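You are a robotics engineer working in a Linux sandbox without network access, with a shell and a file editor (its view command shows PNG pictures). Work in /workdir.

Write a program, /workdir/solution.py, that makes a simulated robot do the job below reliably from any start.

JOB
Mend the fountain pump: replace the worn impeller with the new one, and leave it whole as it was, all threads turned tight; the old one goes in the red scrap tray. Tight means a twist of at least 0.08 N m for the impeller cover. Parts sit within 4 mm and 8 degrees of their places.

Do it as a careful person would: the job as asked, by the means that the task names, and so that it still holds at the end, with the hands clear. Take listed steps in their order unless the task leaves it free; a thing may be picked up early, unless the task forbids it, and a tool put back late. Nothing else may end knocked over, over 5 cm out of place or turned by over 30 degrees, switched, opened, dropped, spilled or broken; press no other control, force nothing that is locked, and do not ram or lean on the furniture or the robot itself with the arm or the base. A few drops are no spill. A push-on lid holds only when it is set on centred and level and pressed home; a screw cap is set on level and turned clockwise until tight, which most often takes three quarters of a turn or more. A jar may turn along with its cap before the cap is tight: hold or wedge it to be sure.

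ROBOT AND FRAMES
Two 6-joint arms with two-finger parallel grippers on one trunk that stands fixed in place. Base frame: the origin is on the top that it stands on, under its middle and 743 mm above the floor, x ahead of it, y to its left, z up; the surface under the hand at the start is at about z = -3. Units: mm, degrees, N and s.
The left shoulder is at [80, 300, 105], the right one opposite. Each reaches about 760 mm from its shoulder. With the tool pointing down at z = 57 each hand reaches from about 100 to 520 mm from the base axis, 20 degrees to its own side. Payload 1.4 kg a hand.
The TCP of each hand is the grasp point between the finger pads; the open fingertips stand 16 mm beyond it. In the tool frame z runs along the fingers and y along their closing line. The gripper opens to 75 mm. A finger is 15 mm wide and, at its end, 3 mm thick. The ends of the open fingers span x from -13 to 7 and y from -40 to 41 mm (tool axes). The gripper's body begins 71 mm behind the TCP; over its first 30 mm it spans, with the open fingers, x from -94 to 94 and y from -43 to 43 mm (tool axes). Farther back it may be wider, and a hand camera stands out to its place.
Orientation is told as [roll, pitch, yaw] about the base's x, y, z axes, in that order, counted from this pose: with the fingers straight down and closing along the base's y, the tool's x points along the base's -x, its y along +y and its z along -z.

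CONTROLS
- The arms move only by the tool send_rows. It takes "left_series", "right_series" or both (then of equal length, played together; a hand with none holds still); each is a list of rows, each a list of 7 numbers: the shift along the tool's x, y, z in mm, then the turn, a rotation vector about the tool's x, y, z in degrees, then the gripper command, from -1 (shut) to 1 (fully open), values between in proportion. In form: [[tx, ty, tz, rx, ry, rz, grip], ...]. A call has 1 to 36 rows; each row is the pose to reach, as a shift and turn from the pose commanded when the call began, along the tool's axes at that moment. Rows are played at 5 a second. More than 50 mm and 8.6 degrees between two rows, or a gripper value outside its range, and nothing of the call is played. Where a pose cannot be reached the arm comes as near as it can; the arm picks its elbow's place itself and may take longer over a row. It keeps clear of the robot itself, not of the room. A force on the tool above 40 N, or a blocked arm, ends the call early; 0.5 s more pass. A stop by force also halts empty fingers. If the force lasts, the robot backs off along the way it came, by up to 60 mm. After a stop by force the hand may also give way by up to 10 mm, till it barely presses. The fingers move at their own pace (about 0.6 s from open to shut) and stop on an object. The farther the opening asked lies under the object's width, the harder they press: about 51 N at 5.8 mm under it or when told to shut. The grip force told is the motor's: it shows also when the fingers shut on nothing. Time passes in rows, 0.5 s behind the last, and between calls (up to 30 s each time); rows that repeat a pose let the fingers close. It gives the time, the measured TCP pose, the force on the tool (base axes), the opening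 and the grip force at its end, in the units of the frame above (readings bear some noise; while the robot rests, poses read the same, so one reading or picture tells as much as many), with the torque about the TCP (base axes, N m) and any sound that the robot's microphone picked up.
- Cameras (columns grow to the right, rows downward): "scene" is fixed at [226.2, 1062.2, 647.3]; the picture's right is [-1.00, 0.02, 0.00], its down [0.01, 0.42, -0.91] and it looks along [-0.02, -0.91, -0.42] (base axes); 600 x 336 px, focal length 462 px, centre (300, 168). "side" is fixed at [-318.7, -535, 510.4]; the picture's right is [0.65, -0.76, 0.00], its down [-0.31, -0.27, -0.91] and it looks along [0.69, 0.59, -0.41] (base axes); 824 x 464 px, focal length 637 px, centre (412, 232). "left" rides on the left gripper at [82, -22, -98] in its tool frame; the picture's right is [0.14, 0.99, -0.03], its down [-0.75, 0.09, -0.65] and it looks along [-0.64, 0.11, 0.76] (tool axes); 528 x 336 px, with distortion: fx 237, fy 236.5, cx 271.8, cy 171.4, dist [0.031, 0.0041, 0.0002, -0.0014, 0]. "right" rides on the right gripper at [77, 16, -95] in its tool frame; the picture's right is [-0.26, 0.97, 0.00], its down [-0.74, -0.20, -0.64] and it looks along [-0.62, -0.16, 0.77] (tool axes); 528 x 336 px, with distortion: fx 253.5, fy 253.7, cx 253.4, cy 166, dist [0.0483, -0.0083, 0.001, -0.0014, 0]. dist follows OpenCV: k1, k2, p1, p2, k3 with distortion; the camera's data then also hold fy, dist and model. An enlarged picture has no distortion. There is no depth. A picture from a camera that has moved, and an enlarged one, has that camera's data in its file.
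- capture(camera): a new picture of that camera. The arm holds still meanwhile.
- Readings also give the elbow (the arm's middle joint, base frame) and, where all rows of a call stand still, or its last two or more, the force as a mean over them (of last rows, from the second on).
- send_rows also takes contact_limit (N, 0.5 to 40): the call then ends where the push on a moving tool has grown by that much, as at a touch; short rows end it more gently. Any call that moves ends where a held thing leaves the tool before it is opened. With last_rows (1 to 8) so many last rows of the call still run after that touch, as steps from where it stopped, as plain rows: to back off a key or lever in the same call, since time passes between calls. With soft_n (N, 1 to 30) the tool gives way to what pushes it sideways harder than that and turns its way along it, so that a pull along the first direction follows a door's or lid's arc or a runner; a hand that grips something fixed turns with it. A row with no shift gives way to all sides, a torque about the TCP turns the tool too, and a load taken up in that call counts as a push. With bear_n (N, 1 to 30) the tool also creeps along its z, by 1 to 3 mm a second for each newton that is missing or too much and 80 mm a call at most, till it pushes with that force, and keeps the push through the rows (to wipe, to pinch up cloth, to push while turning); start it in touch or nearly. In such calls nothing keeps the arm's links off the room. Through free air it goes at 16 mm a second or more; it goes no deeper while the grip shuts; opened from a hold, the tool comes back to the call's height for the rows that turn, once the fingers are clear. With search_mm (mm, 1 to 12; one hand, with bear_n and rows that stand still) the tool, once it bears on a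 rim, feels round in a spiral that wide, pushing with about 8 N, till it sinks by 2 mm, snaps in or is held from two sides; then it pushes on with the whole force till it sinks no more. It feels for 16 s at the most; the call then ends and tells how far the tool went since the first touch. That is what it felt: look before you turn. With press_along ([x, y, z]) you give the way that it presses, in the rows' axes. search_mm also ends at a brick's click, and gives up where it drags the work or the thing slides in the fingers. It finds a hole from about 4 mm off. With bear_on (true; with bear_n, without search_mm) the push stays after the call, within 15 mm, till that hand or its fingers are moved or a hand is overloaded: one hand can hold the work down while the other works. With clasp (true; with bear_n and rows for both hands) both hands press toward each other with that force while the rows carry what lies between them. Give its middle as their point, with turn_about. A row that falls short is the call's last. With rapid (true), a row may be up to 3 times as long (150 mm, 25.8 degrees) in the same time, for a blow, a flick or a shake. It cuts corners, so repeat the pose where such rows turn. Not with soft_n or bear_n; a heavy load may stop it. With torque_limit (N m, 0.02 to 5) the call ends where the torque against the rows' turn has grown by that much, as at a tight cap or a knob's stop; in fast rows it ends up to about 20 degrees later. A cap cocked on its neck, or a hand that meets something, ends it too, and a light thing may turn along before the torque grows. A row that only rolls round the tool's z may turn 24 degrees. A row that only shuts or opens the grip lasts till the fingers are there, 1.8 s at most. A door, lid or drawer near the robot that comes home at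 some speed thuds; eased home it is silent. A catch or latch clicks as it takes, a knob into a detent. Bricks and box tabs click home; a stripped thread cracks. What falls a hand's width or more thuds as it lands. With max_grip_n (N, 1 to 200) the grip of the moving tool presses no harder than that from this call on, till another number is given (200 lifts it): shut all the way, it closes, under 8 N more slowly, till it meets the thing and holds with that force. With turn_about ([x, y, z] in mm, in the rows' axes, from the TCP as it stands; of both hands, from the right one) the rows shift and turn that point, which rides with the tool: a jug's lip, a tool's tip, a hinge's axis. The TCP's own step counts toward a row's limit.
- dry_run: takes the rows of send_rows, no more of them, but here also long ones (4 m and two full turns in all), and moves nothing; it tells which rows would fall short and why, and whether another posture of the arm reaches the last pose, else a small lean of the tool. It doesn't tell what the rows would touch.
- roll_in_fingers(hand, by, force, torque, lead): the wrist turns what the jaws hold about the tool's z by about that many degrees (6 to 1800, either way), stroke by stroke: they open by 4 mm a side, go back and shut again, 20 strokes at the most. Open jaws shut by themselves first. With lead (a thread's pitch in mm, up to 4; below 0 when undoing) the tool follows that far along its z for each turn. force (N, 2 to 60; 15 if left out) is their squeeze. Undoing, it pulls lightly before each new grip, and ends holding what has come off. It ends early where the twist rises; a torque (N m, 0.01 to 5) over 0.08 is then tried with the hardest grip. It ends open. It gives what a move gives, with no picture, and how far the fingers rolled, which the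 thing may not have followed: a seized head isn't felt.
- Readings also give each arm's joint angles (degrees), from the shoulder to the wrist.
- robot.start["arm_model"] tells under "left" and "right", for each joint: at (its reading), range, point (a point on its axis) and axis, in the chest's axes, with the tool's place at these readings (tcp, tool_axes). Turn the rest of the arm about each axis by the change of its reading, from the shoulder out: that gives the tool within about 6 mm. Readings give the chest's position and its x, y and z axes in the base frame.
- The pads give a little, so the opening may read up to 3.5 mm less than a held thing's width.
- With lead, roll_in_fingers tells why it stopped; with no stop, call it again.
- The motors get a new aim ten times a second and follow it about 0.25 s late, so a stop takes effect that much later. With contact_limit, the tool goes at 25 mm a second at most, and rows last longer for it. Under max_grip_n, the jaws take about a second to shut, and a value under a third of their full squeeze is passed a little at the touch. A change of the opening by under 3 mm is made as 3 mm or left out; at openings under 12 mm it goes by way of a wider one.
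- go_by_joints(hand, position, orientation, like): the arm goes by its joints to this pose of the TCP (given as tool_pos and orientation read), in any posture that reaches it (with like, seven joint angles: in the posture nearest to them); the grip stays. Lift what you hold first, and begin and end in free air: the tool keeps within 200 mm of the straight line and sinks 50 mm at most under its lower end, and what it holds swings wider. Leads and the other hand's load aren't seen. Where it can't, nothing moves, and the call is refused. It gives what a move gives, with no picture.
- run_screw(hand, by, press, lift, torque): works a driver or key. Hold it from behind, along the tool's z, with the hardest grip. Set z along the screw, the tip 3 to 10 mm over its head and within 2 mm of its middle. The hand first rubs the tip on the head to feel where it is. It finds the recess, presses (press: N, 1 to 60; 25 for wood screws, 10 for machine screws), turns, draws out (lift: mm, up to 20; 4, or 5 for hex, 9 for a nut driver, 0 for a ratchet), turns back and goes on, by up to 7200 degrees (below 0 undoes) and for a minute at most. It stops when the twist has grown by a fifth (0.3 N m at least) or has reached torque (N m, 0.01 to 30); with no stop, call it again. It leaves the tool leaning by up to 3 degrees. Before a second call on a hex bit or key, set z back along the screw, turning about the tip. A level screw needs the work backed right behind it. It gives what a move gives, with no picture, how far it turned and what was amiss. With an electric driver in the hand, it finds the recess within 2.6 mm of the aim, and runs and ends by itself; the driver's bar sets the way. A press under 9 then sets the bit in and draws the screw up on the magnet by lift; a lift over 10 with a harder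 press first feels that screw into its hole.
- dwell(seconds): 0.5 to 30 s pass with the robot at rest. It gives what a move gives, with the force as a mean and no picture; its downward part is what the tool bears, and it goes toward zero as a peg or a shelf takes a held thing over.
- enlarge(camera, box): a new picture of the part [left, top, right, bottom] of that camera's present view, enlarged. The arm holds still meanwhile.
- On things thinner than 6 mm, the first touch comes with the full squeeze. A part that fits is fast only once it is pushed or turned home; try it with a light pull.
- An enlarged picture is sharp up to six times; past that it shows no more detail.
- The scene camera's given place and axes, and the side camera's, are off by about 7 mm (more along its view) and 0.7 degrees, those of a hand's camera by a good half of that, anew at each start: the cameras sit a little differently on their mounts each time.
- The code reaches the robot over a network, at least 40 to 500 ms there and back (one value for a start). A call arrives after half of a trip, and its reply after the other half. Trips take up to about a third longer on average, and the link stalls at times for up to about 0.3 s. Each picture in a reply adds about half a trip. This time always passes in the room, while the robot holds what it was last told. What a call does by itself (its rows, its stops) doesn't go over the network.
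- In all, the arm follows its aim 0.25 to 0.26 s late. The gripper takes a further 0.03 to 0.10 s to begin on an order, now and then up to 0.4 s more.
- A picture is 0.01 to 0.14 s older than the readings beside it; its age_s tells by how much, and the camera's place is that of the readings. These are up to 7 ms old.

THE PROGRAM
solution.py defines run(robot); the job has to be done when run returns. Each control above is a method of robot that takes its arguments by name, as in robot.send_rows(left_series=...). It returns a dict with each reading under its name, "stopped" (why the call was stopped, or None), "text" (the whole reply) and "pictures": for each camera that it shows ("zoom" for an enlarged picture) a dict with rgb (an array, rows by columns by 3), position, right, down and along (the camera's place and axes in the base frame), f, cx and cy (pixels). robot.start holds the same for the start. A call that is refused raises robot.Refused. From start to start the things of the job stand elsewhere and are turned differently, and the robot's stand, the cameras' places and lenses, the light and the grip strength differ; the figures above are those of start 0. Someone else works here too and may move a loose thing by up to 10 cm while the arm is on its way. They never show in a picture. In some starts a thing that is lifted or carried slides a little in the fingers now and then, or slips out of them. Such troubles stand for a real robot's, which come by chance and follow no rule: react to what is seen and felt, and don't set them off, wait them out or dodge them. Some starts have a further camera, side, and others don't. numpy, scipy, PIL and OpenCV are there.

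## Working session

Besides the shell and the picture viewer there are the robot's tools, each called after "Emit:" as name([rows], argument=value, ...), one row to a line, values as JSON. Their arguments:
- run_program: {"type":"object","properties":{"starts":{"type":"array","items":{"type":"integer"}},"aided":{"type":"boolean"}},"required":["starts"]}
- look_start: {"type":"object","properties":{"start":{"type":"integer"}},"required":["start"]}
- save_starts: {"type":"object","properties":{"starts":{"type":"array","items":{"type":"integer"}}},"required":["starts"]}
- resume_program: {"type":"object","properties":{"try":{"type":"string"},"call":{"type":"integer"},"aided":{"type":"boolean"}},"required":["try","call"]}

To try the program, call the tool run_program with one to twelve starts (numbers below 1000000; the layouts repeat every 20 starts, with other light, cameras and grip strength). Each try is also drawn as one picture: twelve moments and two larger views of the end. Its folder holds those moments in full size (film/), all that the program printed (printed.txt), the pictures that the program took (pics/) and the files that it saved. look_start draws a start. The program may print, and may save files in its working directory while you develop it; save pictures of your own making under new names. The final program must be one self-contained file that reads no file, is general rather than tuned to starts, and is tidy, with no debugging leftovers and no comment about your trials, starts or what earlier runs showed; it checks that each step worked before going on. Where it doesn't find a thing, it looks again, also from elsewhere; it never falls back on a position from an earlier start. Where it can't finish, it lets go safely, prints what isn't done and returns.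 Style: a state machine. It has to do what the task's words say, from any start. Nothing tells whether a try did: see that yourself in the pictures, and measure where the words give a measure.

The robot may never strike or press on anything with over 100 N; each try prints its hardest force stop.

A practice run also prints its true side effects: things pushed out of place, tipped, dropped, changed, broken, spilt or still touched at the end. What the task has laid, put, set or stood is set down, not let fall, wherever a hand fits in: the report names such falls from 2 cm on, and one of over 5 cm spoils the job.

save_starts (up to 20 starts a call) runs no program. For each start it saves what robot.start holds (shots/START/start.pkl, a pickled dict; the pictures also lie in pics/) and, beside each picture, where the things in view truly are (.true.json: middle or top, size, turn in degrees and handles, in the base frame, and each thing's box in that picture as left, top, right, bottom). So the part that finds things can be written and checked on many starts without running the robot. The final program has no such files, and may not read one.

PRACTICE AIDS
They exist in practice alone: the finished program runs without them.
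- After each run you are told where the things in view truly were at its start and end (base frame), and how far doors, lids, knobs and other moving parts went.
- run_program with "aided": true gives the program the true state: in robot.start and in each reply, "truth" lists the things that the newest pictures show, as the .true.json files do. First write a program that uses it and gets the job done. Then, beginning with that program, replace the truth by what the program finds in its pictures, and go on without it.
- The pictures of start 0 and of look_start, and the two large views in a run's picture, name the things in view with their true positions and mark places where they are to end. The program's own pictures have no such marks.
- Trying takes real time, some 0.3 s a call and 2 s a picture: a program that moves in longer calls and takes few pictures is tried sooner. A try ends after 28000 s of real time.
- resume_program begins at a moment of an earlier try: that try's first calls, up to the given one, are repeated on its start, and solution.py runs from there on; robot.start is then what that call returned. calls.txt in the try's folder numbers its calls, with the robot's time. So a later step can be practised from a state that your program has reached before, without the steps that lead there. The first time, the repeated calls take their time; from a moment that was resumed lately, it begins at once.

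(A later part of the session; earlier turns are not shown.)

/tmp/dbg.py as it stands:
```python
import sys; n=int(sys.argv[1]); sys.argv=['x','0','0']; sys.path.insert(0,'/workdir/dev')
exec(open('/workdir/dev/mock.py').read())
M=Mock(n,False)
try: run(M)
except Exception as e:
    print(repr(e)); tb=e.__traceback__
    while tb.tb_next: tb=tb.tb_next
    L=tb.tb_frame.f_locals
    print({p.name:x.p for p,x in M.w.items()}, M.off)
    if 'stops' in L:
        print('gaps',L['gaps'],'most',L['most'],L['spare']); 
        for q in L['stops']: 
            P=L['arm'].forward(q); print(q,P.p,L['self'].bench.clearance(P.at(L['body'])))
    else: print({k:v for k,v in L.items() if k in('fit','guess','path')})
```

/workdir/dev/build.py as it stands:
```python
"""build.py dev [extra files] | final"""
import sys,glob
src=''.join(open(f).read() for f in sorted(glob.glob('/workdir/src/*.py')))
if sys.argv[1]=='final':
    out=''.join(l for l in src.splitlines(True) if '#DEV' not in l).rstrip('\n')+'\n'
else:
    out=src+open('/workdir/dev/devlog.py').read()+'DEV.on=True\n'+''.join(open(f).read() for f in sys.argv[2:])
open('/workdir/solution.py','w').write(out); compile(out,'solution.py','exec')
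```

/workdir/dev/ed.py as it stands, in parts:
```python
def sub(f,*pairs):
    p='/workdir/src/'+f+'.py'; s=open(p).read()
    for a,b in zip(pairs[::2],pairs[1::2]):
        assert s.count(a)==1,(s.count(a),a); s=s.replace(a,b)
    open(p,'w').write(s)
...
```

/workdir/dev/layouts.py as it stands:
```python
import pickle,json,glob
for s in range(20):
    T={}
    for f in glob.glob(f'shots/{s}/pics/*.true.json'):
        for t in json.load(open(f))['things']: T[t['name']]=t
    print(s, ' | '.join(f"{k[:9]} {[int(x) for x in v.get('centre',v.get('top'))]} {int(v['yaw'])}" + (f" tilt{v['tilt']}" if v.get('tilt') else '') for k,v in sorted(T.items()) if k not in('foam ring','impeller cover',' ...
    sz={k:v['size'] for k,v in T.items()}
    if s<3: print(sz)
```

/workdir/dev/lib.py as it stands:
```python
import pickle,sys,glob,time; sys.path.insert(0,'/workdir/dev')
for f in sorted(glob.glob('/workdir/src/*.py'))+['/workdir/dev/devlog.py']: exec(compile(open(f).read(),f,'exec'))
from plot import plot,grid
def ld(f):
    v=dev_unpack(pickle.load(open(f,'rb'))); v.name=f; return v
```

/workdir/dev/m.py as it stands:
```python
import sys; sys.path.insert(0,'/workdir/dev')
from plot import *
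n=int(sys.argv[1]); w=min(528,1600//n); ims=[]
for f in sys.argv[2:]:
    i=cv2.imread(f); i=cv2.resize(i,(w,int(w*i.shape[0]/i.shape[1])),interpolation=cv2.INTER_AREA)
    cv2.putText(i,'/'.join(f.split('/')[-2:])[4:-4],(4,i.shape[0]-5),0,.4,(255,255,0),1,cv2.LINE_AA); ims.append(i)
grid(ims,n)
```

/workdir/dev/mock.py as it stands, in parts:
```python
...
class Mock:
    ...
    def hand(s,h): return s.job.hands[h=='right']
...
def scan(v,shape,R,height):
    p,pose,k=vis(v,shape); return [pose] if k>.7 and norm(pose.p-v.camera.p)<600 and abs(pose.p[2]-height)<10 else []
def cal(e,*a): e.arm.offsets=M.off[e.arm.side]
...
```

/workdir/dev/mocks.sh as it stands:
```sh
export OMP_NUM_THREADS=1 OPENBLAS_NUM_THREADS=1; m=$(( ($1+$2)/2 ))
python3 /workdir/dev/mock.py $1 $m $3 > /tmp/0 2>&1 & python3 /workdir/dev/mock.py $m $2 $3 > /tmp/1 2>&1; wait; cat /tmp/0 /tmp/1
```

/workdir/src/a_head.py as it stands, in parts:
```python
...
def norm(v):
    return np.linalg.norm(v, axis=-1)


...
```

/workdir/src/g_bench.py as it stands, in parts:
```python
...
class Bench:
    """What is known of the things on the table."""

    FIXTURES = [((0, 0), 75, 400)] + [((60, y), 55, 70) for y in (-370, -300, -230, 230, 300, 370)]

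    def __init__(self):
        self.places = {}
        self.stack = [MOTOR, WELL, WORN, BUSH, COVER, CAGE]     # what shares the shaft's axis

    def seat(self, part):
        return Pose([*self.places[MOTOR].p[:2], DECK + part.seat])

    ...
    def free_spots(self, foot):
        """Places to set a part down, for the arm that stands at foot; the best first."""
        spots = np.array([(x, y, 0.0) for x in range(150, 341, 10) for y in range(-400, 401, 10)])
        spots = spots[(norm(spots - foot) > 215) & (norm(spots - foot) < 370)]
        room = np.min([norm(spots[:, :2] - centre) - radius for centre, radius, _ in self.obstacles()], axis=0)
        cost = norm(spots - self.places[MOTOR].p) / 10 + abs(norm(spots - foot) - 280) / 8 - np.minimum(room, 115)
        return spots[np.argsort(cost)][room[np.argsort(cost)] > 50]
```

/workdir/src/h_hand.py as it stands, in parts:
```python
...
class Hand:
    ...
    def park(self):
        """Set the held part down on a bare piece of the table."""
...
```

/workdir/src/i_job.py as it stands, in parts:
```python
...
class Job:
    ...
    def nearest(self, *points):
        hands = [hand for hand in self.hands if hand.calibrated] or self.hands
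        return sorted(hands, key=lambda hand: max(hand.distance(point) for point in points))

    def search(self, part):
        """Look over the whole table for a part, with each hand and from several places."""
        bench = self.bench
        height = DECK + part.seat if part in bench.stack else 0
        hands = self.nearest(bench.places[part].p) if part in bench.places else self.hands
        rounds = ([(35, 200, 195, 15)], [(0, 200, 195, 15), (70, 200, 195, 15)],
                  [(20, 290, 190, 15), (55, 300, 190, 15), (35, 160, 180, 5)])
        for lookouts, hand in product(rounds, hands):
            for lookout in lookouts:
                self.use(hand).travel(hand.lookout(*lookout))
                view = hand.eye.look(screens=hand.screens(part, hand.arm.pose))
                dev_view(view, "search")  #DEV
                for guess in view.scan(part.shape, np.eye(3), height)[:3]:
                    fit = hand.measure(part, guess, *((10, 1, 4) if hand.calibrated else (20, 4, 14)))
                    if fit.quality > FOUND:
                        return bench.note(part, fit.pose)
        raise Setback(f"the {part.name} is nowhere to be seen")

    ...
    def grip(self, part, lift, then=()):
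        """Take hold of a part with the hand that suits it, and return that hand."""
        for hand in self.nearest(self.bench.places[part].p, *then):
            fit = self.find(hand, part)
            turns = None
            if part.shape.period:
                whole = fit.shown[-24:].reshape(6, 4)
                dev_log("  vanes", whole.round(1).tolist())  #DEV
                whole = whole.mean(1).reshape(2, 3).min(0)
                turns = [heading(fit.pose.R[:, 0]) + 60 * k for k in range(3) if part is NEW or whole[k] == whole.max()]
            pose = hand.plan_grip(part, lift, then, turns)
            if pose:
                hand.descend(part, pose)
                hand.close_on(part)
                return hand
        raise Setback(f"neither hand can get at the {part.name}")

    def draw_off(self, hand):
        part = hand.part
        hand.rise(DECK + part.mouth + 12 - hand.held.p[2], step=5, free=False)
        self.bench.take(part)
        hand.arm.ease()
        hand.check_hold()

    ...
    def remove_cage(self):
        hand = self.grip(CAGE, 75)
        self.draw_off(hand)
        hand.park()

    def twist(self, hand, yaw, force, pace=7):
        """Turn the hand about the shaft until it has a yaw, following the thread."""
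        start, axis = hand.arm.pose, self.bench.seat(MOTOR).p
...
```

View /workdir/start0/pics/000_side.png

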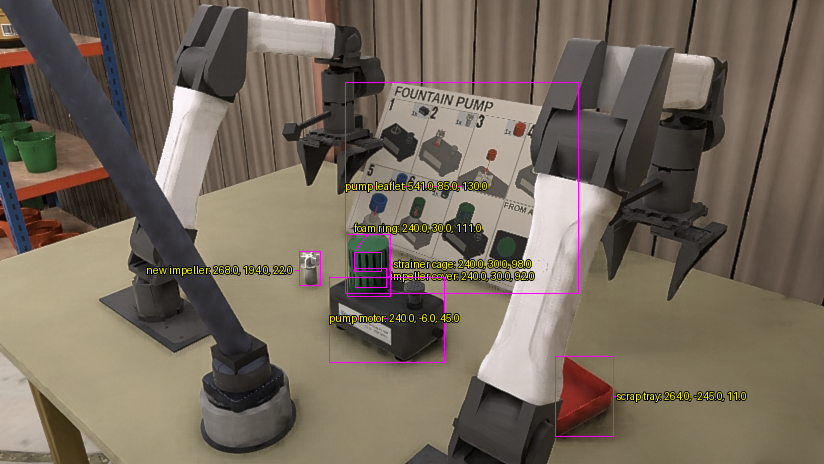

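View /workdir/start0/pics/000_scene.png

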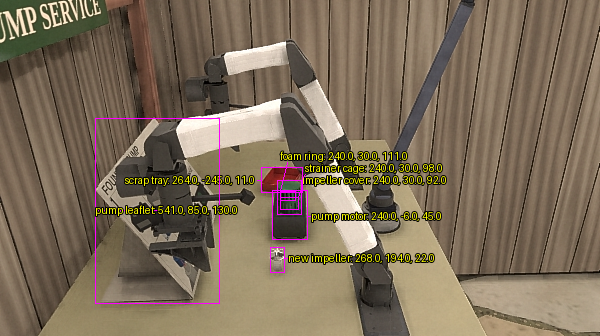

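```bash
cd /workdir && python3 dev/layouts.py | cut -c1-220
```

```text
0 new impel [268, 194, 22] 147 | pump leaf [541, 85, 130] -89 | pump moto [240, -6, 45] -91 | scrap tra [264, -245, 11] -106 | strainer  [240, 30, 98] -91
{'new impeller': [33.0, 33.0, 50.0], 'foam ring': [45.0, 43.0, 24.0], 'impeller cover': [49.0, 49.0, 57.0], 'strainer cage': [58.0, 58.0, 69.0], 'scrap tray': [130.0, 100.0, 28.0], 'pump leaflet': [420.0, 193.0, 265.0], 
1 new impel [253, 265, 22] 5 | pump leaf [554, 24, 130] -108 | pump moto [268, -98, 45] -86 | scrap tra [275, -361, 11] -95 | strainer  [266, -62, 98] -86
{'new impeller': [33.0, 33.0, 50.0], 'foam ring': [45.0, 43.0, 24.0], 'impeller cover': [49.0, 49.0, 57.0], 'strainer cage': [58.0, 58.0, 69.0], 'red scrap tray': [116.0, 86.0], 'scrap tray': [130.0, 100.0, 28.0], 'pump 
2 new impel [231, 218, 22] -69 | pump leaf [549, 91, 129] -86 | pump moto [328, 58, 45] -105 | scrap tra [301, -212, 11] -106 | strainer  [337, 92, 97] -105
{'new impeller': [33.0, 33.0, 50.0], 'foam ring': [45.0, 43.0, 24.0], 'impeller cover': [49.0, 49.0, 57.0], 'strainer cage': [58.0, 58.0, 69.0], 'scrap tray': [130.0, 100.0, 28.0], 'pump leaflet': [420.0, 193.0, 265.0], 
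3 new impel [302, 209, 19] -76 | pump leaf [577, 182, 127] -110 | pump moto [290, 2, 43] -81 | scrap tra [299, -237, 8] -80 | strainer  [285, 37, 95] -81
4 new impel [252, 349, 20] -149 | pump leaf [587, 169, 127] -102 | pump moto [275, 44, 43] -94 | scrap tra [271, -234, 9] -98 | strainer  [278, 79, 96] -94
5 new impel [358, 193, 21] -110 | pump leaf [615, 122, 129] -77 | pump moto [306, 42, 44] -85 | scrap tra [306, -238, 10] -82 | strainer  [303, 78, 97] -85
6 new impel [118, 95, 21] -32 | pump leaf [488, 45, 129] -101 | pump moto [227, -62, 45] -93 | scrap tra [208, -336, 10] -77 | strainer  [229, -26, 97] -93
7 new impel [335, 237, 23] -169 | pump leaf [578, -9, 130] -95 | pump moto [274, 38, 46] -82 | scrap tra [294, -201, 12] -102 | strainer  [269, 74, 98] -82
8 new impel [240, 138, 21] -1 | pump leaf [600, -62, 129] -76 | pump moto [305, -31, 44] -77 | scrap tra [348, -252, 10] -86 | strainer  [297, 3, 97] -77
9 new impel [162, 90, 25] 37 | pump leaf [598, 271, 132] -99 | pump moto [300, 121, 48] -95 | scrap tra [289, -100, 14] -89 | strainer  [303, 156, 101] -95
10 new impel [299, -70, 20] -138 | pump leaf [584, 24, 128] -79 | pump moto [281, 39, 44] -78 | scrap tra [295, -181, 9] -76 | strainer  [274, 73, 96] -78
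11 new impel [235, 189, 25] -120 | pump leaf [595, 156, 133] -94 | pump moto [310, 36, 48] -92 | scrap tra [359, -189, 14] -87 | strainer  [311, 72, 101] -92
12 new impel [433, 155, 22] -67 | pump leaf [660, 211, 130] -101 | pump moto [317, 108, 45] -95 | scrap tra [306, -149, 11] -92 | strainer  [320, 144, 98] -95
13 new impel [365, -68, 19] -173 | pump leaf [577, -32, 126] -88 | pump moto [287, 15, 42] -98 | scrap tra [298, -222, 8] -110 | strainer  [292, 50, 94] -98
14 new impel [153, 112, 18] -99 | pump leaf [579, 201, 126] -93 | pump moto [318, 59, 42] -80 | scrap tra [327, -209, 7] -92 | strainer  [313, 94, 94] -80
15 new impel [155, 106, 23] 50 | pump leaf [626, 101, 131] -81 | pump moto [303, -19, 46] -96 | scrap tra [326, -242, 12] -92 | strainer  [307, 16, 99] -96
16 new impel [350, 14, 16] -102 | pump leaf [554, 76, 124] -94 | pump moto [255, -90, 40] -85 | scrap tra [259, -350, 5] -103 | strainer  [252, -55, 92] -85
17 new impel [237, 222, 25] -70 | pump leaf [540, 84, 132] -72 | pump moto [248, 46, 48] -86 | scrap tra [289, -247, 14] -100 | strainer  [245, 82, 101] -86
18 new impel [223, 82, 15] 93 | pump leaf [593, 99, 123] -88 | pump moto [310, 160, 39] -92 | scrap tra [306, -137, 4] -83 | strainer  [312, 196, 91] -92
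19 new impel [220, 137, 20] 12 | pump leaf [493, 9, 127] -78 | pump moto [237, -83, 43] -81 | scrap tra [263, -363, 9] -105 | strainer  [232, -48, 96] -81
```

```bash
cd /workdir && cat dev/ed.py && PYTHONPATH=dev python3 - <<'E'
from ed import *
sub('src/g_bench.py',"FIXTURES = [((0, 0), 75, 400)] + [((60, y), 55, 70) for y in (-370, -300, -230, 230, 300, 370)]",
"FIXTURES = [((0, 0), 58, 80), ((-5, 0), 38, 400)] + [((60, y), 55, 70) for y in (-370, -300, -230, 230, 300, 370)]")
sub('src/i_job.py',"""                break
        self.draw_off(hand)
        hand.park()

    def remove_bush""","""                break
        self.twist(hand, 0, 0)
        self.draw_off(hand)
        hand.park()

    def remove_bush""")
sub('dev/mock.py',"k>.7 and","k>.55 and")
E
time sh dev/mocks.sh 0 20 | cut -c1-260 | tail -30
```

```text
def sub(f,*pairs):
    p='/workdir/src/'+f+'.py'; s=open(p).read()
    for a,b in zip(pairs[::2],pairs[1::2]):
        assert s.count(a)==1,(s.count(a),a); s=s.replace(a,b)
    open(p,'w').write(s)
def put(f,name,text):
    """replace a whole def (method or function) by text"""
    import re
    p='/workdir/src/'+f+'.py'; s=open(p).read(); m=re.search(r'^( *)def '+name+r'\(',s,re.M); ind=len(m.group(1))
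    e=re.compile(r'\n+(?= {0,%d}\S)|\n+\Z'%ind).search(s,m.end())
    open(p,'w').write(s[:m.start()]+text.strip('\n')+s[e.start():] if text else s[:m.start()]+s[e.end():])
0 ok 378 1807 7s 12 survey leaf 47 remove_cover y 504  
1 FAIL 91 635 2s 4 survey leaf 71 survey y 402 survey: Setback('the scrap tray is nowhere to be seen') survey:106 search:36 
2 ok 376 1747 7s 13 fit_cover leaf 55 remove_cover y 466  
3 ok 380 1797 7s 12 survey leaf 76 scrap_worn y 514  
4 FAIL 150 944 3s 4 survey leaf 125 remove_cage y 402 remove_cover: Setback('the left hand has no clear way to [149.  43.  60.]') remove_cover:152 park:259 set_down:232 travel:67 
5 ok 376 1713 6s 13 fit_cover leaf 85 remove_cage y 417  
6 FAIL 206 1243 4s 4 survey leaf -23 remove_cover y 432 fit_new: Setback('the left hand has no clear way to [179. -56. 156.]') fit_new:175 fit:168 put_on:82 find:41 face:111 travel:67 
7 ok 376 1746 7s 8 fit_cover leaf 92 fit_new y 466  
8 FAIL 136 844 3s 4 survey leaf 87 remove_cage y 402 remove_cover: Setback('the left hand cannot reach [295.   1. 113.]') remove_cover:151 draw_off:67 rise:82 line:189 path:180 
9 ok 376 1812 8s 15 fit_bush leaf 122 remove_cage y 504  
10 ok 377 1786 8s 1 fit_new leaf 70 fit_cage y 477  
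11 FAIL 121 707 3s 13 survey leaf 117 remove_cover y 402 remove_cover: Setback('the left hand has no clear way to [ 87. 144. 116.]') remove_cover:152 park:252 face:111 travel:67 
12 ok 371 1670 8s 13 fit_cover leaf 75 fit_new y 402  
13 ok 380 1798 6s 8 fit_bush leaf 52 fit_new y 454  
14 ok 389 1824 6s 4 survey leaf 103 remove_cage y 501  
15 ok 407 1993 6s 4 survey leaf 105 fit_cover y 406  
16 ok 403 1971 6s 4 survey leaf 61 fit_new y 447  
17 ok 380 1760 6s 14 survey leaf 6 remove_cover y 504  
18 ok 371 1743 8s 14 survey leaf 115 remove_cage y 532  
19 FAIL 81 549 1s 4 survey leaf 48 survey y 403 survey: Setback('the scrap tray is nowhere to be seen') survey:106 search:36 Traceback (most recent call last):
  File "<stdin>", line 2, in <module>
  File "/workdir/dev/ed.py", line 2, in sub
    p='/workdir/src/'+f+'.py'; s=open(p).read()
                                 ~~~~^^^
FileNotFoundError: [Errno 2] No such file or directory: '/workdir/src/src/g_bench.py.py'

real	1m0.735s
user	1m54.026s
sys	0m0.362s
```

```bash
cd /workdir && sed -i 's/k>.7 and/k>.55 and/' dev/mock.py && PYTHONPATH=dev python3 - <<'E' && time sh dev/mocks.sh 0 20 | cut -c1-200 | tail -30
from ed import *
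sub('g_bench',"FIXTURES = [((0, 0), 75, 400)] + [((60, y), 55, 70) for y in (-370, -300, -230, 230, 300, 370)]",
"FIXTURES = [((0, 0), 58, 80), ((-5, 0), 38, 400)] + [((60, y), 55, 70) for y in (-370, -300, -230, 230, 300, 370)]",
"range(150, 341, 10)","range(150, 301, 10)","norm(spots - foot) > 215","norm(spots - foot) > 200")
sub('i_job',"""                break
        self.draw_off(hand)
        hand.park()

    def remove_bush""","""                break
        self.twist(hand, 0, 0)
        self.draw_off(hand)
        hand.park()

    def remove_bush""")
E
```

```text
0 ok 379 1769 6s 12 fit_bush leaf 77 remove_bush y 418  
1 FAIL 91 635 2s 15 survey leaf 71 survey y 402 survey: Setback('the scrap tray is nowhere to be seen') survey:106 search:36 
2 ok 377 1727 6s 9 fit_bush leaf 55 remove_cover y 419  
3 ok 377 1741 6s 8 fit_bush leaf 76 scrap_worn y 431  
4 FAIL 150 935 3s 15 survey leaf 126 remove_cover y 402 remove_cover: Setback('the left hand has no clear way to [149.  43.  60.]') remove_cover:153 park:259 set_down:232 travel:67 
5 ok 377 1705 6s 8 fit_bush leaf 91 fit_new y 406  
6 FAIL 141 903 3s 13 survey leaf 38 remove_cage y 402 remove_cover: Setback('there is no bare place for the impeller cover') remove_cover:153 park:261 
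7 ok 377 1741 8s 8 fit_bush leaf 92 fit_new y 467  
8 ok 402 1991 8s 15 remove_bush leaf 80 fit_bush y 502  
9 ok 377 1801 9s 8 fit_bush leaf 131 remove_cover y 505  
10 ok 378 1801 7s 1 fit_new leaf 92 remove_bush y 490  
11 ok 383 1748 6s 9 fit_bush leaf 105 scrap_worn y 402  
12 ok 372 1676 8s 13 fit_cover leaf 75 fit_new y 402  
13 ok 381 1797 6s 8 fit_bush leaf 52 fit_new y 455  
14 FAIL 130 795 3s 14 survey leaf 103 remove_cover y 403 remove_cover: Setback('the left hand has no clear way to [169. -17.  60.]') remove_cover:153 park:259 set_down:232 travel:67 
15 ok 400 1914 7s 13 survey leaf 141 fit_cover y 419  
16 ok 404 2000 7s 1 remove_cover leaf 61 fit_new y 447  
17 ok 381 1745 7s 10 fit_bush leaf 41 fit_cage y 431  
18 ok 372 1737 8s 14 survey leaf 131 remove_cover y 455  
19 FAIL 159 954 3s 14 survey leaf 48 survey y 403 remove_bush: Setback('there is no bare place for the shaft bush') remove_bush:158 park:261 
real	1m2.421s
user	1m57.700s
sys	0m0.308s
```

```bash
cd /workdir && for n in 4 14; do python3 /tmp/dbg.py $n 2>&1 | cut -c1-500; done; grep -n "FIXTURES" -A1 src/g_bench.py | head
```

```text
Setback('the left hand has no clear way to [149.  43.  60.]')
{'pump': array([278.,  79.,  66.]), 'shaft': array([278.,  79.,  66.]), 'worn impeller': array([278.,  79.,  32.]), 'shaft bush': array([278.,  79.,  82.]), 'impeller cover': array([ 82.71, 106.17,  91.37]), 'strainer cage': array([300., 230.,   0.]), 'new impeller': array([252., 349.,   0.]), 'scrap tray': array([ 271., -234.,    0.])} {'left': array([ 0.  ,  0.83,  0.46, -4.1 , -0.01, -1.25]), 'right': array([ 0.  , -0.8 ,  0.17,  0.59,  2.05,  0.63])}
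gaps [np.float64(31.364885093100625), np.float64(34.10271875269953)] most -12 -12.398988223979842
[ 79.26 -32.33 130.58  58.32  81.03 -19.78] [ 83.97 113.48 115.09] 31.364885093100625
[ 79.26 -32.27 129.98  58.86  81.03 -19.78] [ 83.97 113.48 117.63] 31.36488526226624
[ 79.26 -30.61 120.    67.18  81.03 -19.78] [ 83.97 113.48 157.63] 31.364851512949457
[ 79.26 -27.82 109.12  75.27  81.03 -19.78] [ 83.97 113.48 197.63] 31.36490234163942
[ 78.67 -31.12 102.94  76.81  80.31 -20.06] [ 83.97 113.48 237.63] 41.55936893027366
[70.48 -6.75 85.72 77.93 89.27 -0.24] [149.04  43.09 234.65] 45.82714163969736
[70.51 -2.37 90.17 77.09 89.33 -0.22] [149.04  43.09 194.65] 49.70920865931252
[ 70.51  -4.1  101.08  67.91  89.33  -0.22] [149.04  43.09 154.65] 49.70920948126964
[ 70.51  -4.44 110.5   58.84  89.33  -0.22] [149.04  43.09 114.65] 47.633540974616054
[ 70.51  -3.37 118.67  49.6   89.33  -0.22] [149.04  43.09  74.65] 36.01620104273982
[ 70.51  -2.59 121.44  46.05  89.33  -0.22] [149.04  43.09  59.65] 34.102770586548516
Setback('the left hand has no clear way to [169. -17.  60.]')
{'pump': array([313.,  94.,  66.]), 'shaft': array([313.,  94.,  66.]), 'worn impeller': array([313.,  94.,  32.]), 'shaft bush': array([313.,  94.,  82.]), 'impeller cover': array([127.33,  50.68,  99.44]), 'strainer cage': array([300., 260.,   0.]), 'new impeller': array([153., 112.,   0.]), 'scrap tray': array([ 327., -209.,    0.])} {'left': array([ 0.  , -0.79, -2.05, -0.88,  1.62,  0.07]), 'right': array([ 0.  ,  0.51, -0.62,  6.63, -1.14,  0.75])}
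gaps [np.float64(17.98702406915713), np.float64(34.999999999999986)] most -12 -18.026870113012997
[ 74.22  -5.81 109.22  68.25  77.49 -55.92] [129.32  53.18 124.09] 17.98702406915713
[ 74.22  -5.36 101.81  75.22  77.49 -55.92] [129.32  53.18 154.87] 17.987025323547705
[ 74.22  -3.56  90.86  84.36  77.49 -55.92] [129.32  53.18 194.87] 17.98702709744446
[ 74.21  -7.78  85.82  85.63  77.47 -55.92] [129.32  53.18 234.87] 20.872606782646947
[70.73  7.08 71.88 77.94 89.34 -0.15] [169.05 -16.91 234.65] 79.63235842197776
[70.75 11.86 74.7  78.34 89.39 -0.15] [169.05 -16.91 194.65] 84.02215079784533
[70.75  9.84 86.44 68.62 89.39 -0.15] [169.05 -16.91 154.65] 80.78474731398191
[70.75  9.39 96.08 59.43 89.39 -0.15] [169.05 -16.91 114.65] 72.42736822757371
[ 70.75  10.33 104.12  50.45  89.39  -0.15] [169.05 -16.91  74.65] 49.99999995339708
[ 70.75  11.03 106.78  47.1   89.39  -0.15] [169.05 -16.91  59.65] 34.999999820217084
6:    FIXTURES = [((0, 0), 58, 80), ((-5, 0), 38, 400)] + [((60, y), 55, 70) for y in (-370, -300, -230, 230, 300, 370)]
7-
--
30:        drums = list(self.FIXTURES)
31-        for part, pose in self.places.items():
```

```bash
cd /workdir && PYTHONPATH=dev python3 - <<'E' && time sh dev/mocks.sh 0 20 | cut -c1-200 | grep -v "xx" | tail -30
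from ed import *
sub('g_bench',"FIXTURES = [((0, 0), 58, 80), ((-5, 0), 38, 400)] + [((60, y), 55, 70) for y in (-370, -300, -230, 230, 300, 370)]",
"""# The robot's mast and the feet of its arms, as drums (centre, radius, top).
    FIXTURES = [((0, 0), 58, 80), ((0, 0), 38, 135), ((-30, 0), 38, 220), ((-70, 0), 45, 400),
                *(((60, y), 55, 70) for y in (-370, -300, -230, 230, 300, 370))]""")
sub('i_job',"""        rounds = ([(35, 200, 195, 15)], [(0, 200, 195, 15), (70, 200, 195, 15)],
                  [(20, 290, 190, 15), (55, 300, 190, 15), (35, 160, 180, 5)])""",
"""        rounds = ([(35, 200, 195, 15)], [(0, 165, 180, 5), (65, 165, 180, 5)],
                  [(0, 220, 195, 15), (25, 290, 190, 15), (55, 300, 190, 15)])""",
"""        for hand in self.nearest(self.bench.places[part].p, *then):
            fit""","""        for hand in self.nearest(self.bench.places[part].p, *then):
            if not then and not len(self.bench.free_spots(hand.arm.foot)):
                continue
            fit""")
E
```

```text
0 ok 379 1770 7s 12 fit_bush leaf 77 remove_bush y 418  
1 ok 393 1849 7s 12 fit_bush leaf 52 fit_bush y 459  
2 ok 377 1727 7s 9 fit_bush leaf 55 remove_cover y 419  
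3 ok 377 1741 7s 8 fit_bush leaf 76 scrap_worn y 431  
4 ok 412 1967 8s 8 fit_bush leaf 101 scrap_worn y 441  
5 ok 377 1705 7s 8 fit_bush leaf 91 fit_new y 406  
6 ok 407 1994 7s 13 survey leaf 38 remove_cage y 432  
7 ok 377 1741 7s 8 fit_bush leaf 92 fit_new y 467  
8 ok 392 1872 7s 15 remove_bush leaf 80 fit_bush y 502  
9 ok 377 1801 8s 8 fit_bush leaf 131 remove_cover y 505  
10 ok 378 1801 8s 1 fit_new leaf 92 remove_bush y 490  
11 ok 383 1748 7s 9 fit_bush leaf 105 scrap_worn y 402  
12 ok 372 1676 9s 13 fit_cover leaf 75 fit_new y 402  
13 ok 381 1797 7s 8 fit_bush leaf 52 fit_new y 455  
14 ok 384 1762 7s 14 survey leaf 103 remove_cover y 502  
15 ok 392 1835 7s 13 survey leaf 141 fit_cover y 419  
16 ok 406 1977 7s 1 remove_cover leaf 61 fit_new y 447  
17 ok 381 1745 7s 10 fit_bush leaf 41 fit_cage y 431  
18 ok 372 1737 8s 14 survey leaf 131 remove_cover y 455  
19 ok 394 1901 7s 14 survey leaf 17 remove_bush y 461  
real	1m14.611s
user	2m26.386s
sys	0m0.406s
```

```bash
cd /workdir && python3 dev/build.py dev
```

```text
(no output)
```

Emit:
run_program(starts=[0,7,8,16], aided=true)

```text
start 0: the program crashed; ended at 288 s after 171 calls; force stops 0; side effects: pump impeller worn was dropped, not set down; picture: runs/017_start0/film.png
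truly, at the start (base frame, mm): new impeller middle [268.0, 194.0, 22.0], turned 147.0 degrees; foam ring middle [240.0, 30.0, 111.0], turned -91.0 degrees; impeller cover middle [240.0, 30.0, 92.0], turned -91.0 degrees; strainer cage middle [240.0, 30.0, 98.0], turned -91.0 degrees; scrap tray middle [264.0, -245.0, 11.0], turned -106.0 degrees; pump leaflet middle [541.0, 85.0, 130.0], turned -89.0 degrees; pump motor middle [240.0, -6.0, 45.0], turned -91.0 degrees
truly, at the end (base frame, mm): new impeller middle [268.0, 194.0, 22.0], turned 147.0 degrees; shaft bushing middle [304.0, 126.0, 3.0], turned -68.0 degrees; foam ring middle [194.0, 147.0, 45.0], turned -145.0 degrees; impeller cover middle [194.0, 148.0, 25.0], turned -145.0 degrees; strainer cage middle [306.0, 322.0, 31.0], turned -28.0 degrees; worn impeller middle [370.0, 3.0, 10.0], turned -82.0 degrees; red scrap tray top [264.0, -245.0, 1.0], turned -106.0 degrees; pump motor middle [239.0, -6.0, 45.0], turned -91.0 degrees; scrap tray middle [264.0, -245.0, 11.0], turned -106.0 degrees; pump leaflet middle [541.0, 85.0, 130.0], turned -89.0 degrees
Traceback (most recent call last):
  File "solution.py", line 1352, in run
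    getattr(job, state)()
    ~~~~~~~~~~~~~~~~~~~^^
  File "solution.py", line 1305, in scrap_worn
    self.find(hand, TRAY)
    ~~~~~~~~~^^^^^^^^^^^^
  File "solution.py", line 1180, in find
    self.use(hand).face(part)
    ~~~~~~~~~~~~~~~~~~~^^^^^^
  File "solution.py", line 944, in face
    return self.travel(pose)
           ~~~~~~~~~~~^^^^^^
  File "solution.py", line 901, in travel
    arm.follow(best)
    ~~~~~~~~~~^^^^^^
  File "solution.py", line 658, in follow
    text = self.send(aims + 2 * aims[-1:] + [aims[-1] - lead])
  File "solution.py", line 637, in send
    raise Setback(f"the {self.side} arm was stopped: {reply['stopped']}")
<run_path>.Setback: the right arm was stopped: stopped in row 6 (right hand): the held thing left the tool; the commanded pose is now the measured one

start 7: the program crashed; ended at 299 s after 154 calls; force stops 0; side effects: pump bushing is still touched; picture: runs/017_start7/film.png
truly, at the start (base frame, mm): new impeller middle [335.0, 237.0, 23.0], turned -169.0 degrees; foam ring middle [269.0, 74.0, 112.0], turned -82.0 degrees; impeller cover middle [269.0, 74.0, 92.0], turned -82.0 degrees; strainer cage middle [269.0, 74.0, 98.0], turned -82.0 degrees; red scrap tray top [294.0, -201.0, 2.0], turned -102.0 degrees; scrap tray middle [294.0, -201.0, 12.0], turned -102.0 degrees; pump motor middle [274.0, 38.0, 46.0], turned -82.0 degrees; pump leaflet middle [578.0, -9.0, 130.0], turned -95.0 degrees
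truly, at the end (base frame, mm): new impeller middle [335.0, 237.0, 23.0], turned -169.0 degrees; shaft bushing middle [268.0, 73.0, 108.0], turned -80.0 degrees; foam ring middle [139.0, 33.0, 46.0], turned -173.0 degrees; impeller cover middle [139.0, 33.0, 26.0], turned -173.0 degrees; strainer cage middle [292.0, 358.0, 32.0], turned -18.0 degrees; worn impeller middle [268.0, 73.0, 55.0], turned -81.0 degrees; red scrap tray top [294.0, -201.0, 2.0], turned -102.0 degrees; pump motor middle [274.0, 38.0, 46.0], turned -81.0 degrees; scrap tray middle [294.0, -201.0, 12.0], turned -102.0 degrees; pump leaflet middle [578.0, -9.0, 130.0], turned -95.0 degrees
Traceback (most recent call last):
  File "solution.py", line 1352, in run
    getattr(job, state)()
    ~~~~~~~~~~~~~~~~~~~^^
  File "solution.py", line 1298, in remove_bush
    self.draw_off(hand)
    ~~~~~~~~~~~~~^^^^^^
  File "solution.py", line 1211, in draw_off
    hand.check_hold()
    ~~~~~~~~~~~~~~~^^
  File "solution.py", line 970, in check_hold
    raise Setback(f"the {part.name} is not in the fingers as it should be")
<run_path>.Setback: the shaft bush is not in the fingers as it should be

start 8: the program crashed; ended at 389 s after 252 calls; force stops 0; side effects: pump impeller is still touched; picture: runs/017_start8/film.png
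truly, at the start (base frame, mm): new impeller middle [240.0, 138.0, 21.0], turned -1.0 degrees; foam ring middle [297.0, 3.0, 110.0], turned -77.0 degrees; impeller cover middle [297.0, 3.0, 91.0], turned -77.0 degrees; strainer cage middle [297.0, 3.0, 97.0], turned -77.0 degrees; red scrap tray top [348.0, -252.0, 0.0], turned -86.0 degrees; scrap tray middle [348.0, -252.0, 10.0], turned -86.0 degrees; pump motor middle [305.0, -31.0, 44.0], turned -77.0 degrees; pump leaflet middle [600.0, -62.0, 129.0], turned -76.0 degrees
truly, at the end (base frame, mm): new impeller middle [298.0, 3.0, 133.0], turned -21.0 degrees; shaft bushing middle [169.0, 62.0, 2.0], turned -90.0 degrees; foam ring middle [320.0, 396.0, 44.0], turned -63.0 degrees; impeller cover middle [320.0, 397.0, 24.0], turned -63.0 degrees; strainer cage middle [318.0, 245.0, 30.0], turned -36.0 degrees; worn impeller middle [351.0, -249.0, 25.0], turned -81.0 degrees; red scrap tray top [348.0, -252.0, 0.0], turned -86.0 degrees; pump motor middle [305.0, -32.0, 44.0], turned -76.0 degrees; scrap tray middle [348.0, -252.0, 10.0], turned -86.0 degrees; pump leaflet middle [600.0, -62.0, 129.0], turned -76.0 degrees
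Traceback (most recent call last):
  File "solution.py", line 1352, in run
    getattr(job, state)()
    ~~~~~~~~~~~~~~~~~~~^^
  File "solution.py", line 1317, in fit_new
    self.fit(NEW)
    ~~~~~~~~^^^^^
  File "solution.py", line 1310, in fit
    self.put_on(hand)
    ~~~~~~~~~~~^^^^^^
  File "solution.py", line 1230, in put_on
    raise Setback(f"the {part.name} does not go onto the pump")
<run_path>.Setback: the new impeller does not go onto the pump

start 16: the program crashed; ended at 488 s after 247 calls; force stops 0; side effects: pump impeller is still touched; picture: runs/017_start16/film.png
truly, at the start (base frame, mm): new impeller middle [350.0, 14.0, 16.0], turned -102.0 degrees; foam ring middle [252.0, -55.0, 106.0], turned -85.0 degrees; impeller cover middle [252.0, -55.0, 86.0], turned -85.0 degrees; strainer cage middle [252.0, -55.0, 92.0], turned -85.0 degrees; scrap tray middle [259.0, -350.0, 5.0], turned -103.0 degrees; pump leaflet middle [554.0, 76.0, 124.0], turned -94.0 degrees; pump motor middle [255.0, -90.0, 40.0], turned -85.0 degrees
truly, at the end (base frame, mm): new impeller middle [254.0, -56.0, 131.0], turned -91.0 degrees; shaft bushing middle [294.0, 137.0, -2.0], turned -59.0 degrees; foam ring middle [312.0, -222.0, 39.0], turned -180.0 degrees; impeller cover middle [312.0, -222.0, 20.0], turned -180.0 degrees; strainer cage middle [160.0, 54.0, 26.0], turned -62.0 degrees; worn impeller middle [260.0, -349.0, 20.0], turned -106.0 degrees; pump motor middle [255.0, -90.0, 40.0], turned -86.0 degrees; scrap tray middle [259.0, -350.0, 5.0], turned -103.0 degrees; pump leaflet middle [554.0, 76.0, 124.0], turned -94.0 degrees
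Traceback (most recent call last):
  File "solution.py", line 1352, in run
    getattr(job, state)()
    ~~~~~~~~~~~~~~~~~~~^^
  File "solution.py", line 1317, in fit_new
    self.fit(NEW)
    ~~~~~~~~^^^^^
  File "solution.py", line 1310, in fit
    self.put_on(hand)
    ~~~~~~~~~~~^^^^^^
  File "solution.py", line 1230, in put_on
    raise Setback(f"the {part.name} does not go onto the pump")
<run_path>.Setback: the new impeller does not go onto the pump
```

```bash
cd /workdir; for s in 0; do sed -n '/STATE remove_bush/,$p' runs/017_start$s/log.txt | grep -v '^~' | cut -c1-190; done; echo; sed -n '/STATE remove_bush/,$p' runs/017_start7/log.txt | grep -v '^~' | cut -c1-190; echo;  sed -n '/STATE scrap_worn/,$p' runs/017_start8/log.txt | grep -v '^~' | cut -c1-190
```

```text
  134 STATE remove_bush t None cpu 15
  136    fit f136_53_bush q 0.86 at [235.75  23.41  82.16] d [-1.49  0.51  0.16] tilt [-0.01  0.09]
  139    fit f139_54_bush q 0.79 at [235.73  22.73  82.31] d [-0.02 -0.68  0.31] tilt [0.   0.08]
  141    fit f141_55_bush q 0.8 at [235.46  22.66  82.2 ] d [-0.27 -0.07  0.2 ] tilt [0.03 0.05]
  143   shut on shaft bush 14.8 hand moved [ 0.78  0.8  -0.1 ]
  146    fit f146_56_bush q 0.76 at [235.06  23.28 103.21] d [-1.16 -0.99  0.09] tilt [ 0.36 -0.39]
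  148   spot [300. 120.   0.] 1.0
  150    fit f150_57_bush q 0.72 at [300.14 119.56  33.47] d [ 0.38 -0.4  -0.41] tilt [-0.11 -0.07]
  152   down [-0.76  0.14 -3.46]
  156    fit f156_58_bush q 0.9 at [299.45 119.99  -2.66] d [ 0.49  0.59 -2.66] tilt [-0.03 -0.2 ]
  156 STATE scrap_worn t None cpu 16
  159    fit f159_59_worn q 0.55 at [238.04  23.7   31.84] d [ 2.58  1.04 -0.16] tilt [-0.02 -0.1 ]
  159   vanes [[0.2, 0.0, 0.1, 0.1], [0.6, 0.1, 0.8, 0.7], [0.8, 0.5, 0.9, 0.0], [0.0, 0.4, 0.2, 0.3], [0.8, 0.9, 0.9, 0.6], [0.8, 0.3, 0.5, 0.7]]
  162    fit f162_60_worn q 0.59 at [237.76  23.51  31.44] d [-0.28 -0.19 -0.56] tilt [-0.    0.07]
  164    fit f164_61_worn q 0.57 at [237.2   23.88  31.46] d [-0.56  0.38 -0.54] tilt [0.   0.07]
  167   shut on worn impeller 32.0 hand moved [ 0.1 -0.   0. ]
  170    fit f170_62_worn q 0.54 at [236.35  22.35 100.57] d [ 0.19  0.12 -0.76] tilt [0.53 0.65]
  171    TEXT ['stopped in row 6 (right hand): the held thing left the tool; the commanded pose is now the measured one']

  137 STATE remove_bush t None cpu 15
  139    fit f139_51_bush q 0.86 at [278.27  62.38  82.35] d [-0.52  0.16  0.35] tilt [-0.03  0.1 ]
  142    fit f142_52_bush q 0.83 at [278.05  62.29  82.37] d [-0.22 -0.08  0.37] tilt [-0.02  0.09]
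  146    fit f146_53_bush q 0.52 at [278.08  62.28  82.39] d [ 0.03 -0.01  0.39] tilt [-0.04  0.02]
  150   shut on shaft bush 14.8 hand moved [-0.09 -0.19 -0.1 ]
  153    fit f153_54_bush q 0.27 at [278.36  61.49 103.96] d [-0.44 -0.56  0.25] tilt [ 0.47 -0.24]
  154    fit f154_55_bush q 0.29 at [278.23  61.51 104.02] d [-0.57 -0.53  0.31] tilt [ 0.56 -0.3 ]

  179 STATE scrap_worn t None cpu 17
  182    fit f182_62_worn q 0.44 at [280.3   -5.01  31.89] d [-0.22 -0.1  -0.11] tilt [-0.03 -0.06]
  182   vanes [[0.0, 0.0, 0.0, 0.0], [0.2, 0.2, 0.2, 0.1], [0.7, 0.5, 0.9, 0.0], [0.1, 0.0, 0.0, 0.1], [0.7, 0.8, 0.8, 0.5], [0.9, 0.2, 0.5, 0.7]]
  185    fit f185_63_worn q 0.55 at [279.51  -3.88  31.59] d [-0.78  1.13 -0.41] tilt [-0.03  0.08]
  188    fit f188_64_worn q 0.51 at [279.3   -3.68  31.67] d [-0.21  0.2  -0.33] tilt [-0.01  0.08]
  195   shut on worn impeller 32.0 hand moved [-1.5  -0.79  1.29]
  198    fit f198_65_worn q 0.5 at [279.07  -5.52  96.29] d [ 2.28  1.01 -1.51] tilt [0.59 0.86]
  200    fit f200_66_tray q 0.67 at [ 330.63 -258.36    1.74] d [ 5.35 -9.9   0.49] tilt [-0.1   0.13]
  202    fit f202_67_worn q 0.51 at [ 332.22 -258.41   41.12] d [1.8  0.13 0.21] tilt [-1.83 -0.01]
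  204   down [ 1.07 -0.25 -4.84]
  205   down [ 1.06  0.44 -5.18]
  209    fit f209_68_worn q 0.51 at [ 330.66 -257.96    1.23] d [-1.14 -0.43 -4.52] tilt [-0.03  0.68]
  209 STATE fit_new t None cpu 19
  212    fit f212_69_new q 0.7 at [223.16 129.72  -2.18] d [ 1.19 -0.23  1.99] tilt [-0.03 -0.1 ]
  212   vanes [[0.7, 0.3, 0.9, 0.0], [0.8, 0.7, 0.9, 0.9], [0.8, 0.3, 0.9, 0.8], [0.9, 0.6, 0.9, 0.5], [0.9, 0.3, 0.6, 0.8], [0.8, 0.0, 0.7, 0.7]]
  215    fit f215_70_new q 0.7 at [223.9  129.94  -1.77] d [0.75 0.22 0.4 ] tilt [-0.13 -0.13]
  217    fit f217_71_new q 0.71 at [223.82 129.59  -1.78] d [-0.08 -0.34 -0.  ] tilt [-0.08 -0.13]
  219   shut on new impeller 31.8 hand moved [-0.1  -0.1   0.08]
  221    fit f221_72_new q 0.66 at [222.25 131.57  25.79] d [-0.39  0.2  -0.46] tilt [ 0.58 -0.57]
  223    fit f223_73_shaft q 0.52 at [282.74  -6.26  66.05] d [ 3.44 -2.58  0.05] tilt [0.24 0.13]
  229    fit f229_74_new q 0.7 at [282.74  -6.12  97.89] d [ 0.13 -0.15  0.38] tilt [0.11 0.  ]
  230    fit f230_75_new q 0.7 at [282.59  -6.13  97.92] d [-0.15 -0.02  0.04] tilt [0.08 0.05]
  230   over mouth [-0.15  0.12  4.92] [0.08 0.05]
  232   dipped [-0.61 -0.06 -2.99] [ 0.85 -0.88]
  234    fit f234_76_new q 0.69 at [282.13  -6.27  89.87] d [-0.    0.04 -0.15] tilt [ 0.9  -0.92]
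  237    fit f237_77_new q 0.72 at [283.32  -6.23  97.77] d [-0.02  0.25 -0.07] tilt [ 0.03 -0.38]
  238    fit f238_78_new q 0.71 at [283.28  -6.19  97.77] d [-0.03  0.05 -0.  ] tilt [ 0.06 -0.43]
  238   over mouth [0.54 0.07 4.77] [ 0.06 -0.43]
  240   dipped [ 0.43  0.52 -2.64] [ 0.77 -1.28]
  242    fit f242_79_new q 0.69 at [283.18  -5.93  90.35] d [ 0.01 -0.19 -0.01] tilt [ 0.75 -1.26]
  246    fit f246_80_new q 0.7 at [282.55  -5.94  96.62] d [0.23 0.01 0.07] tilt [ 0.28 -0.5 ]
  247    fit f247_81_new q 0.7 at [282.56  -5.96  96.62] d [ 0.02 -0.03  0.  ] tilt [ 0.26 -0.47]
  247   over mouth [-0.18  0.29  3.62] [ 0.26 -0.47]
  249   dipped [-0.27  0.78 -3.87] [ 0.95 -1.46]
  251    fit f251_82_new q 0.69 at [282.21  -5.62  89.1 ] d [-0.26 -0.14 -0.03] tilt [ 0.91 -1.32]
```

```bash
cd /workdir && ls runs/017_start0/film | tr '\n' ' '; python3 dev/m.py 4 runs/017_start0/f170*.jpg runs/017_start0/f164*.jpg runs/017_start7/f146*.jpg runs/017_start7/f153*.jpg runs/017_start8/s23[13]*.jpg runs/017_start8/f234*.jpg runs/017_start8/f223*.jpg; tail -3 runs/017_start0/calls.txt | cut -c1-300; sed -n '/STATE fit_new/,$p' runs/017_start16/log.txt | grep -E 'over|dipped|shaft' | cut -c1-190
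```

```text
00_0s.png 01_21s.png 02_40s.png 03_63s.png 04_84s.png 05_102s.png 06_127s.png 07_152s.png 08_178s.png 09_215s.png 10_253s.png 11_288s.png 169 285.3 s send_rows
170 285.4 s enlarge
171 288.0 s send_rows
  216    fit f216_72_shaft q 0.5 at [243.11 -73.68  66.05] d [ 1.8  -2.93  0.05] tilt [0.08 0.09]
  221   over mouth [0.35 0.4  5.14] [0.39 0.13]
  223   dipped [ 0.05  0.63 -2.21] [ 0.92 -0.83]
  232   over mouth [-0.43  0.34  4.92] [ 0.13 -0.22]
  234   dipped [-0.77  0.83 -3.1 ] [ 0.79 -1.24]
  242   over mouth [-0.17 -0.36  5.62] [0.11 0.  ]
  244   dipped [-0.61  0.02 -2.61] [ 0.77 -1.02]
```

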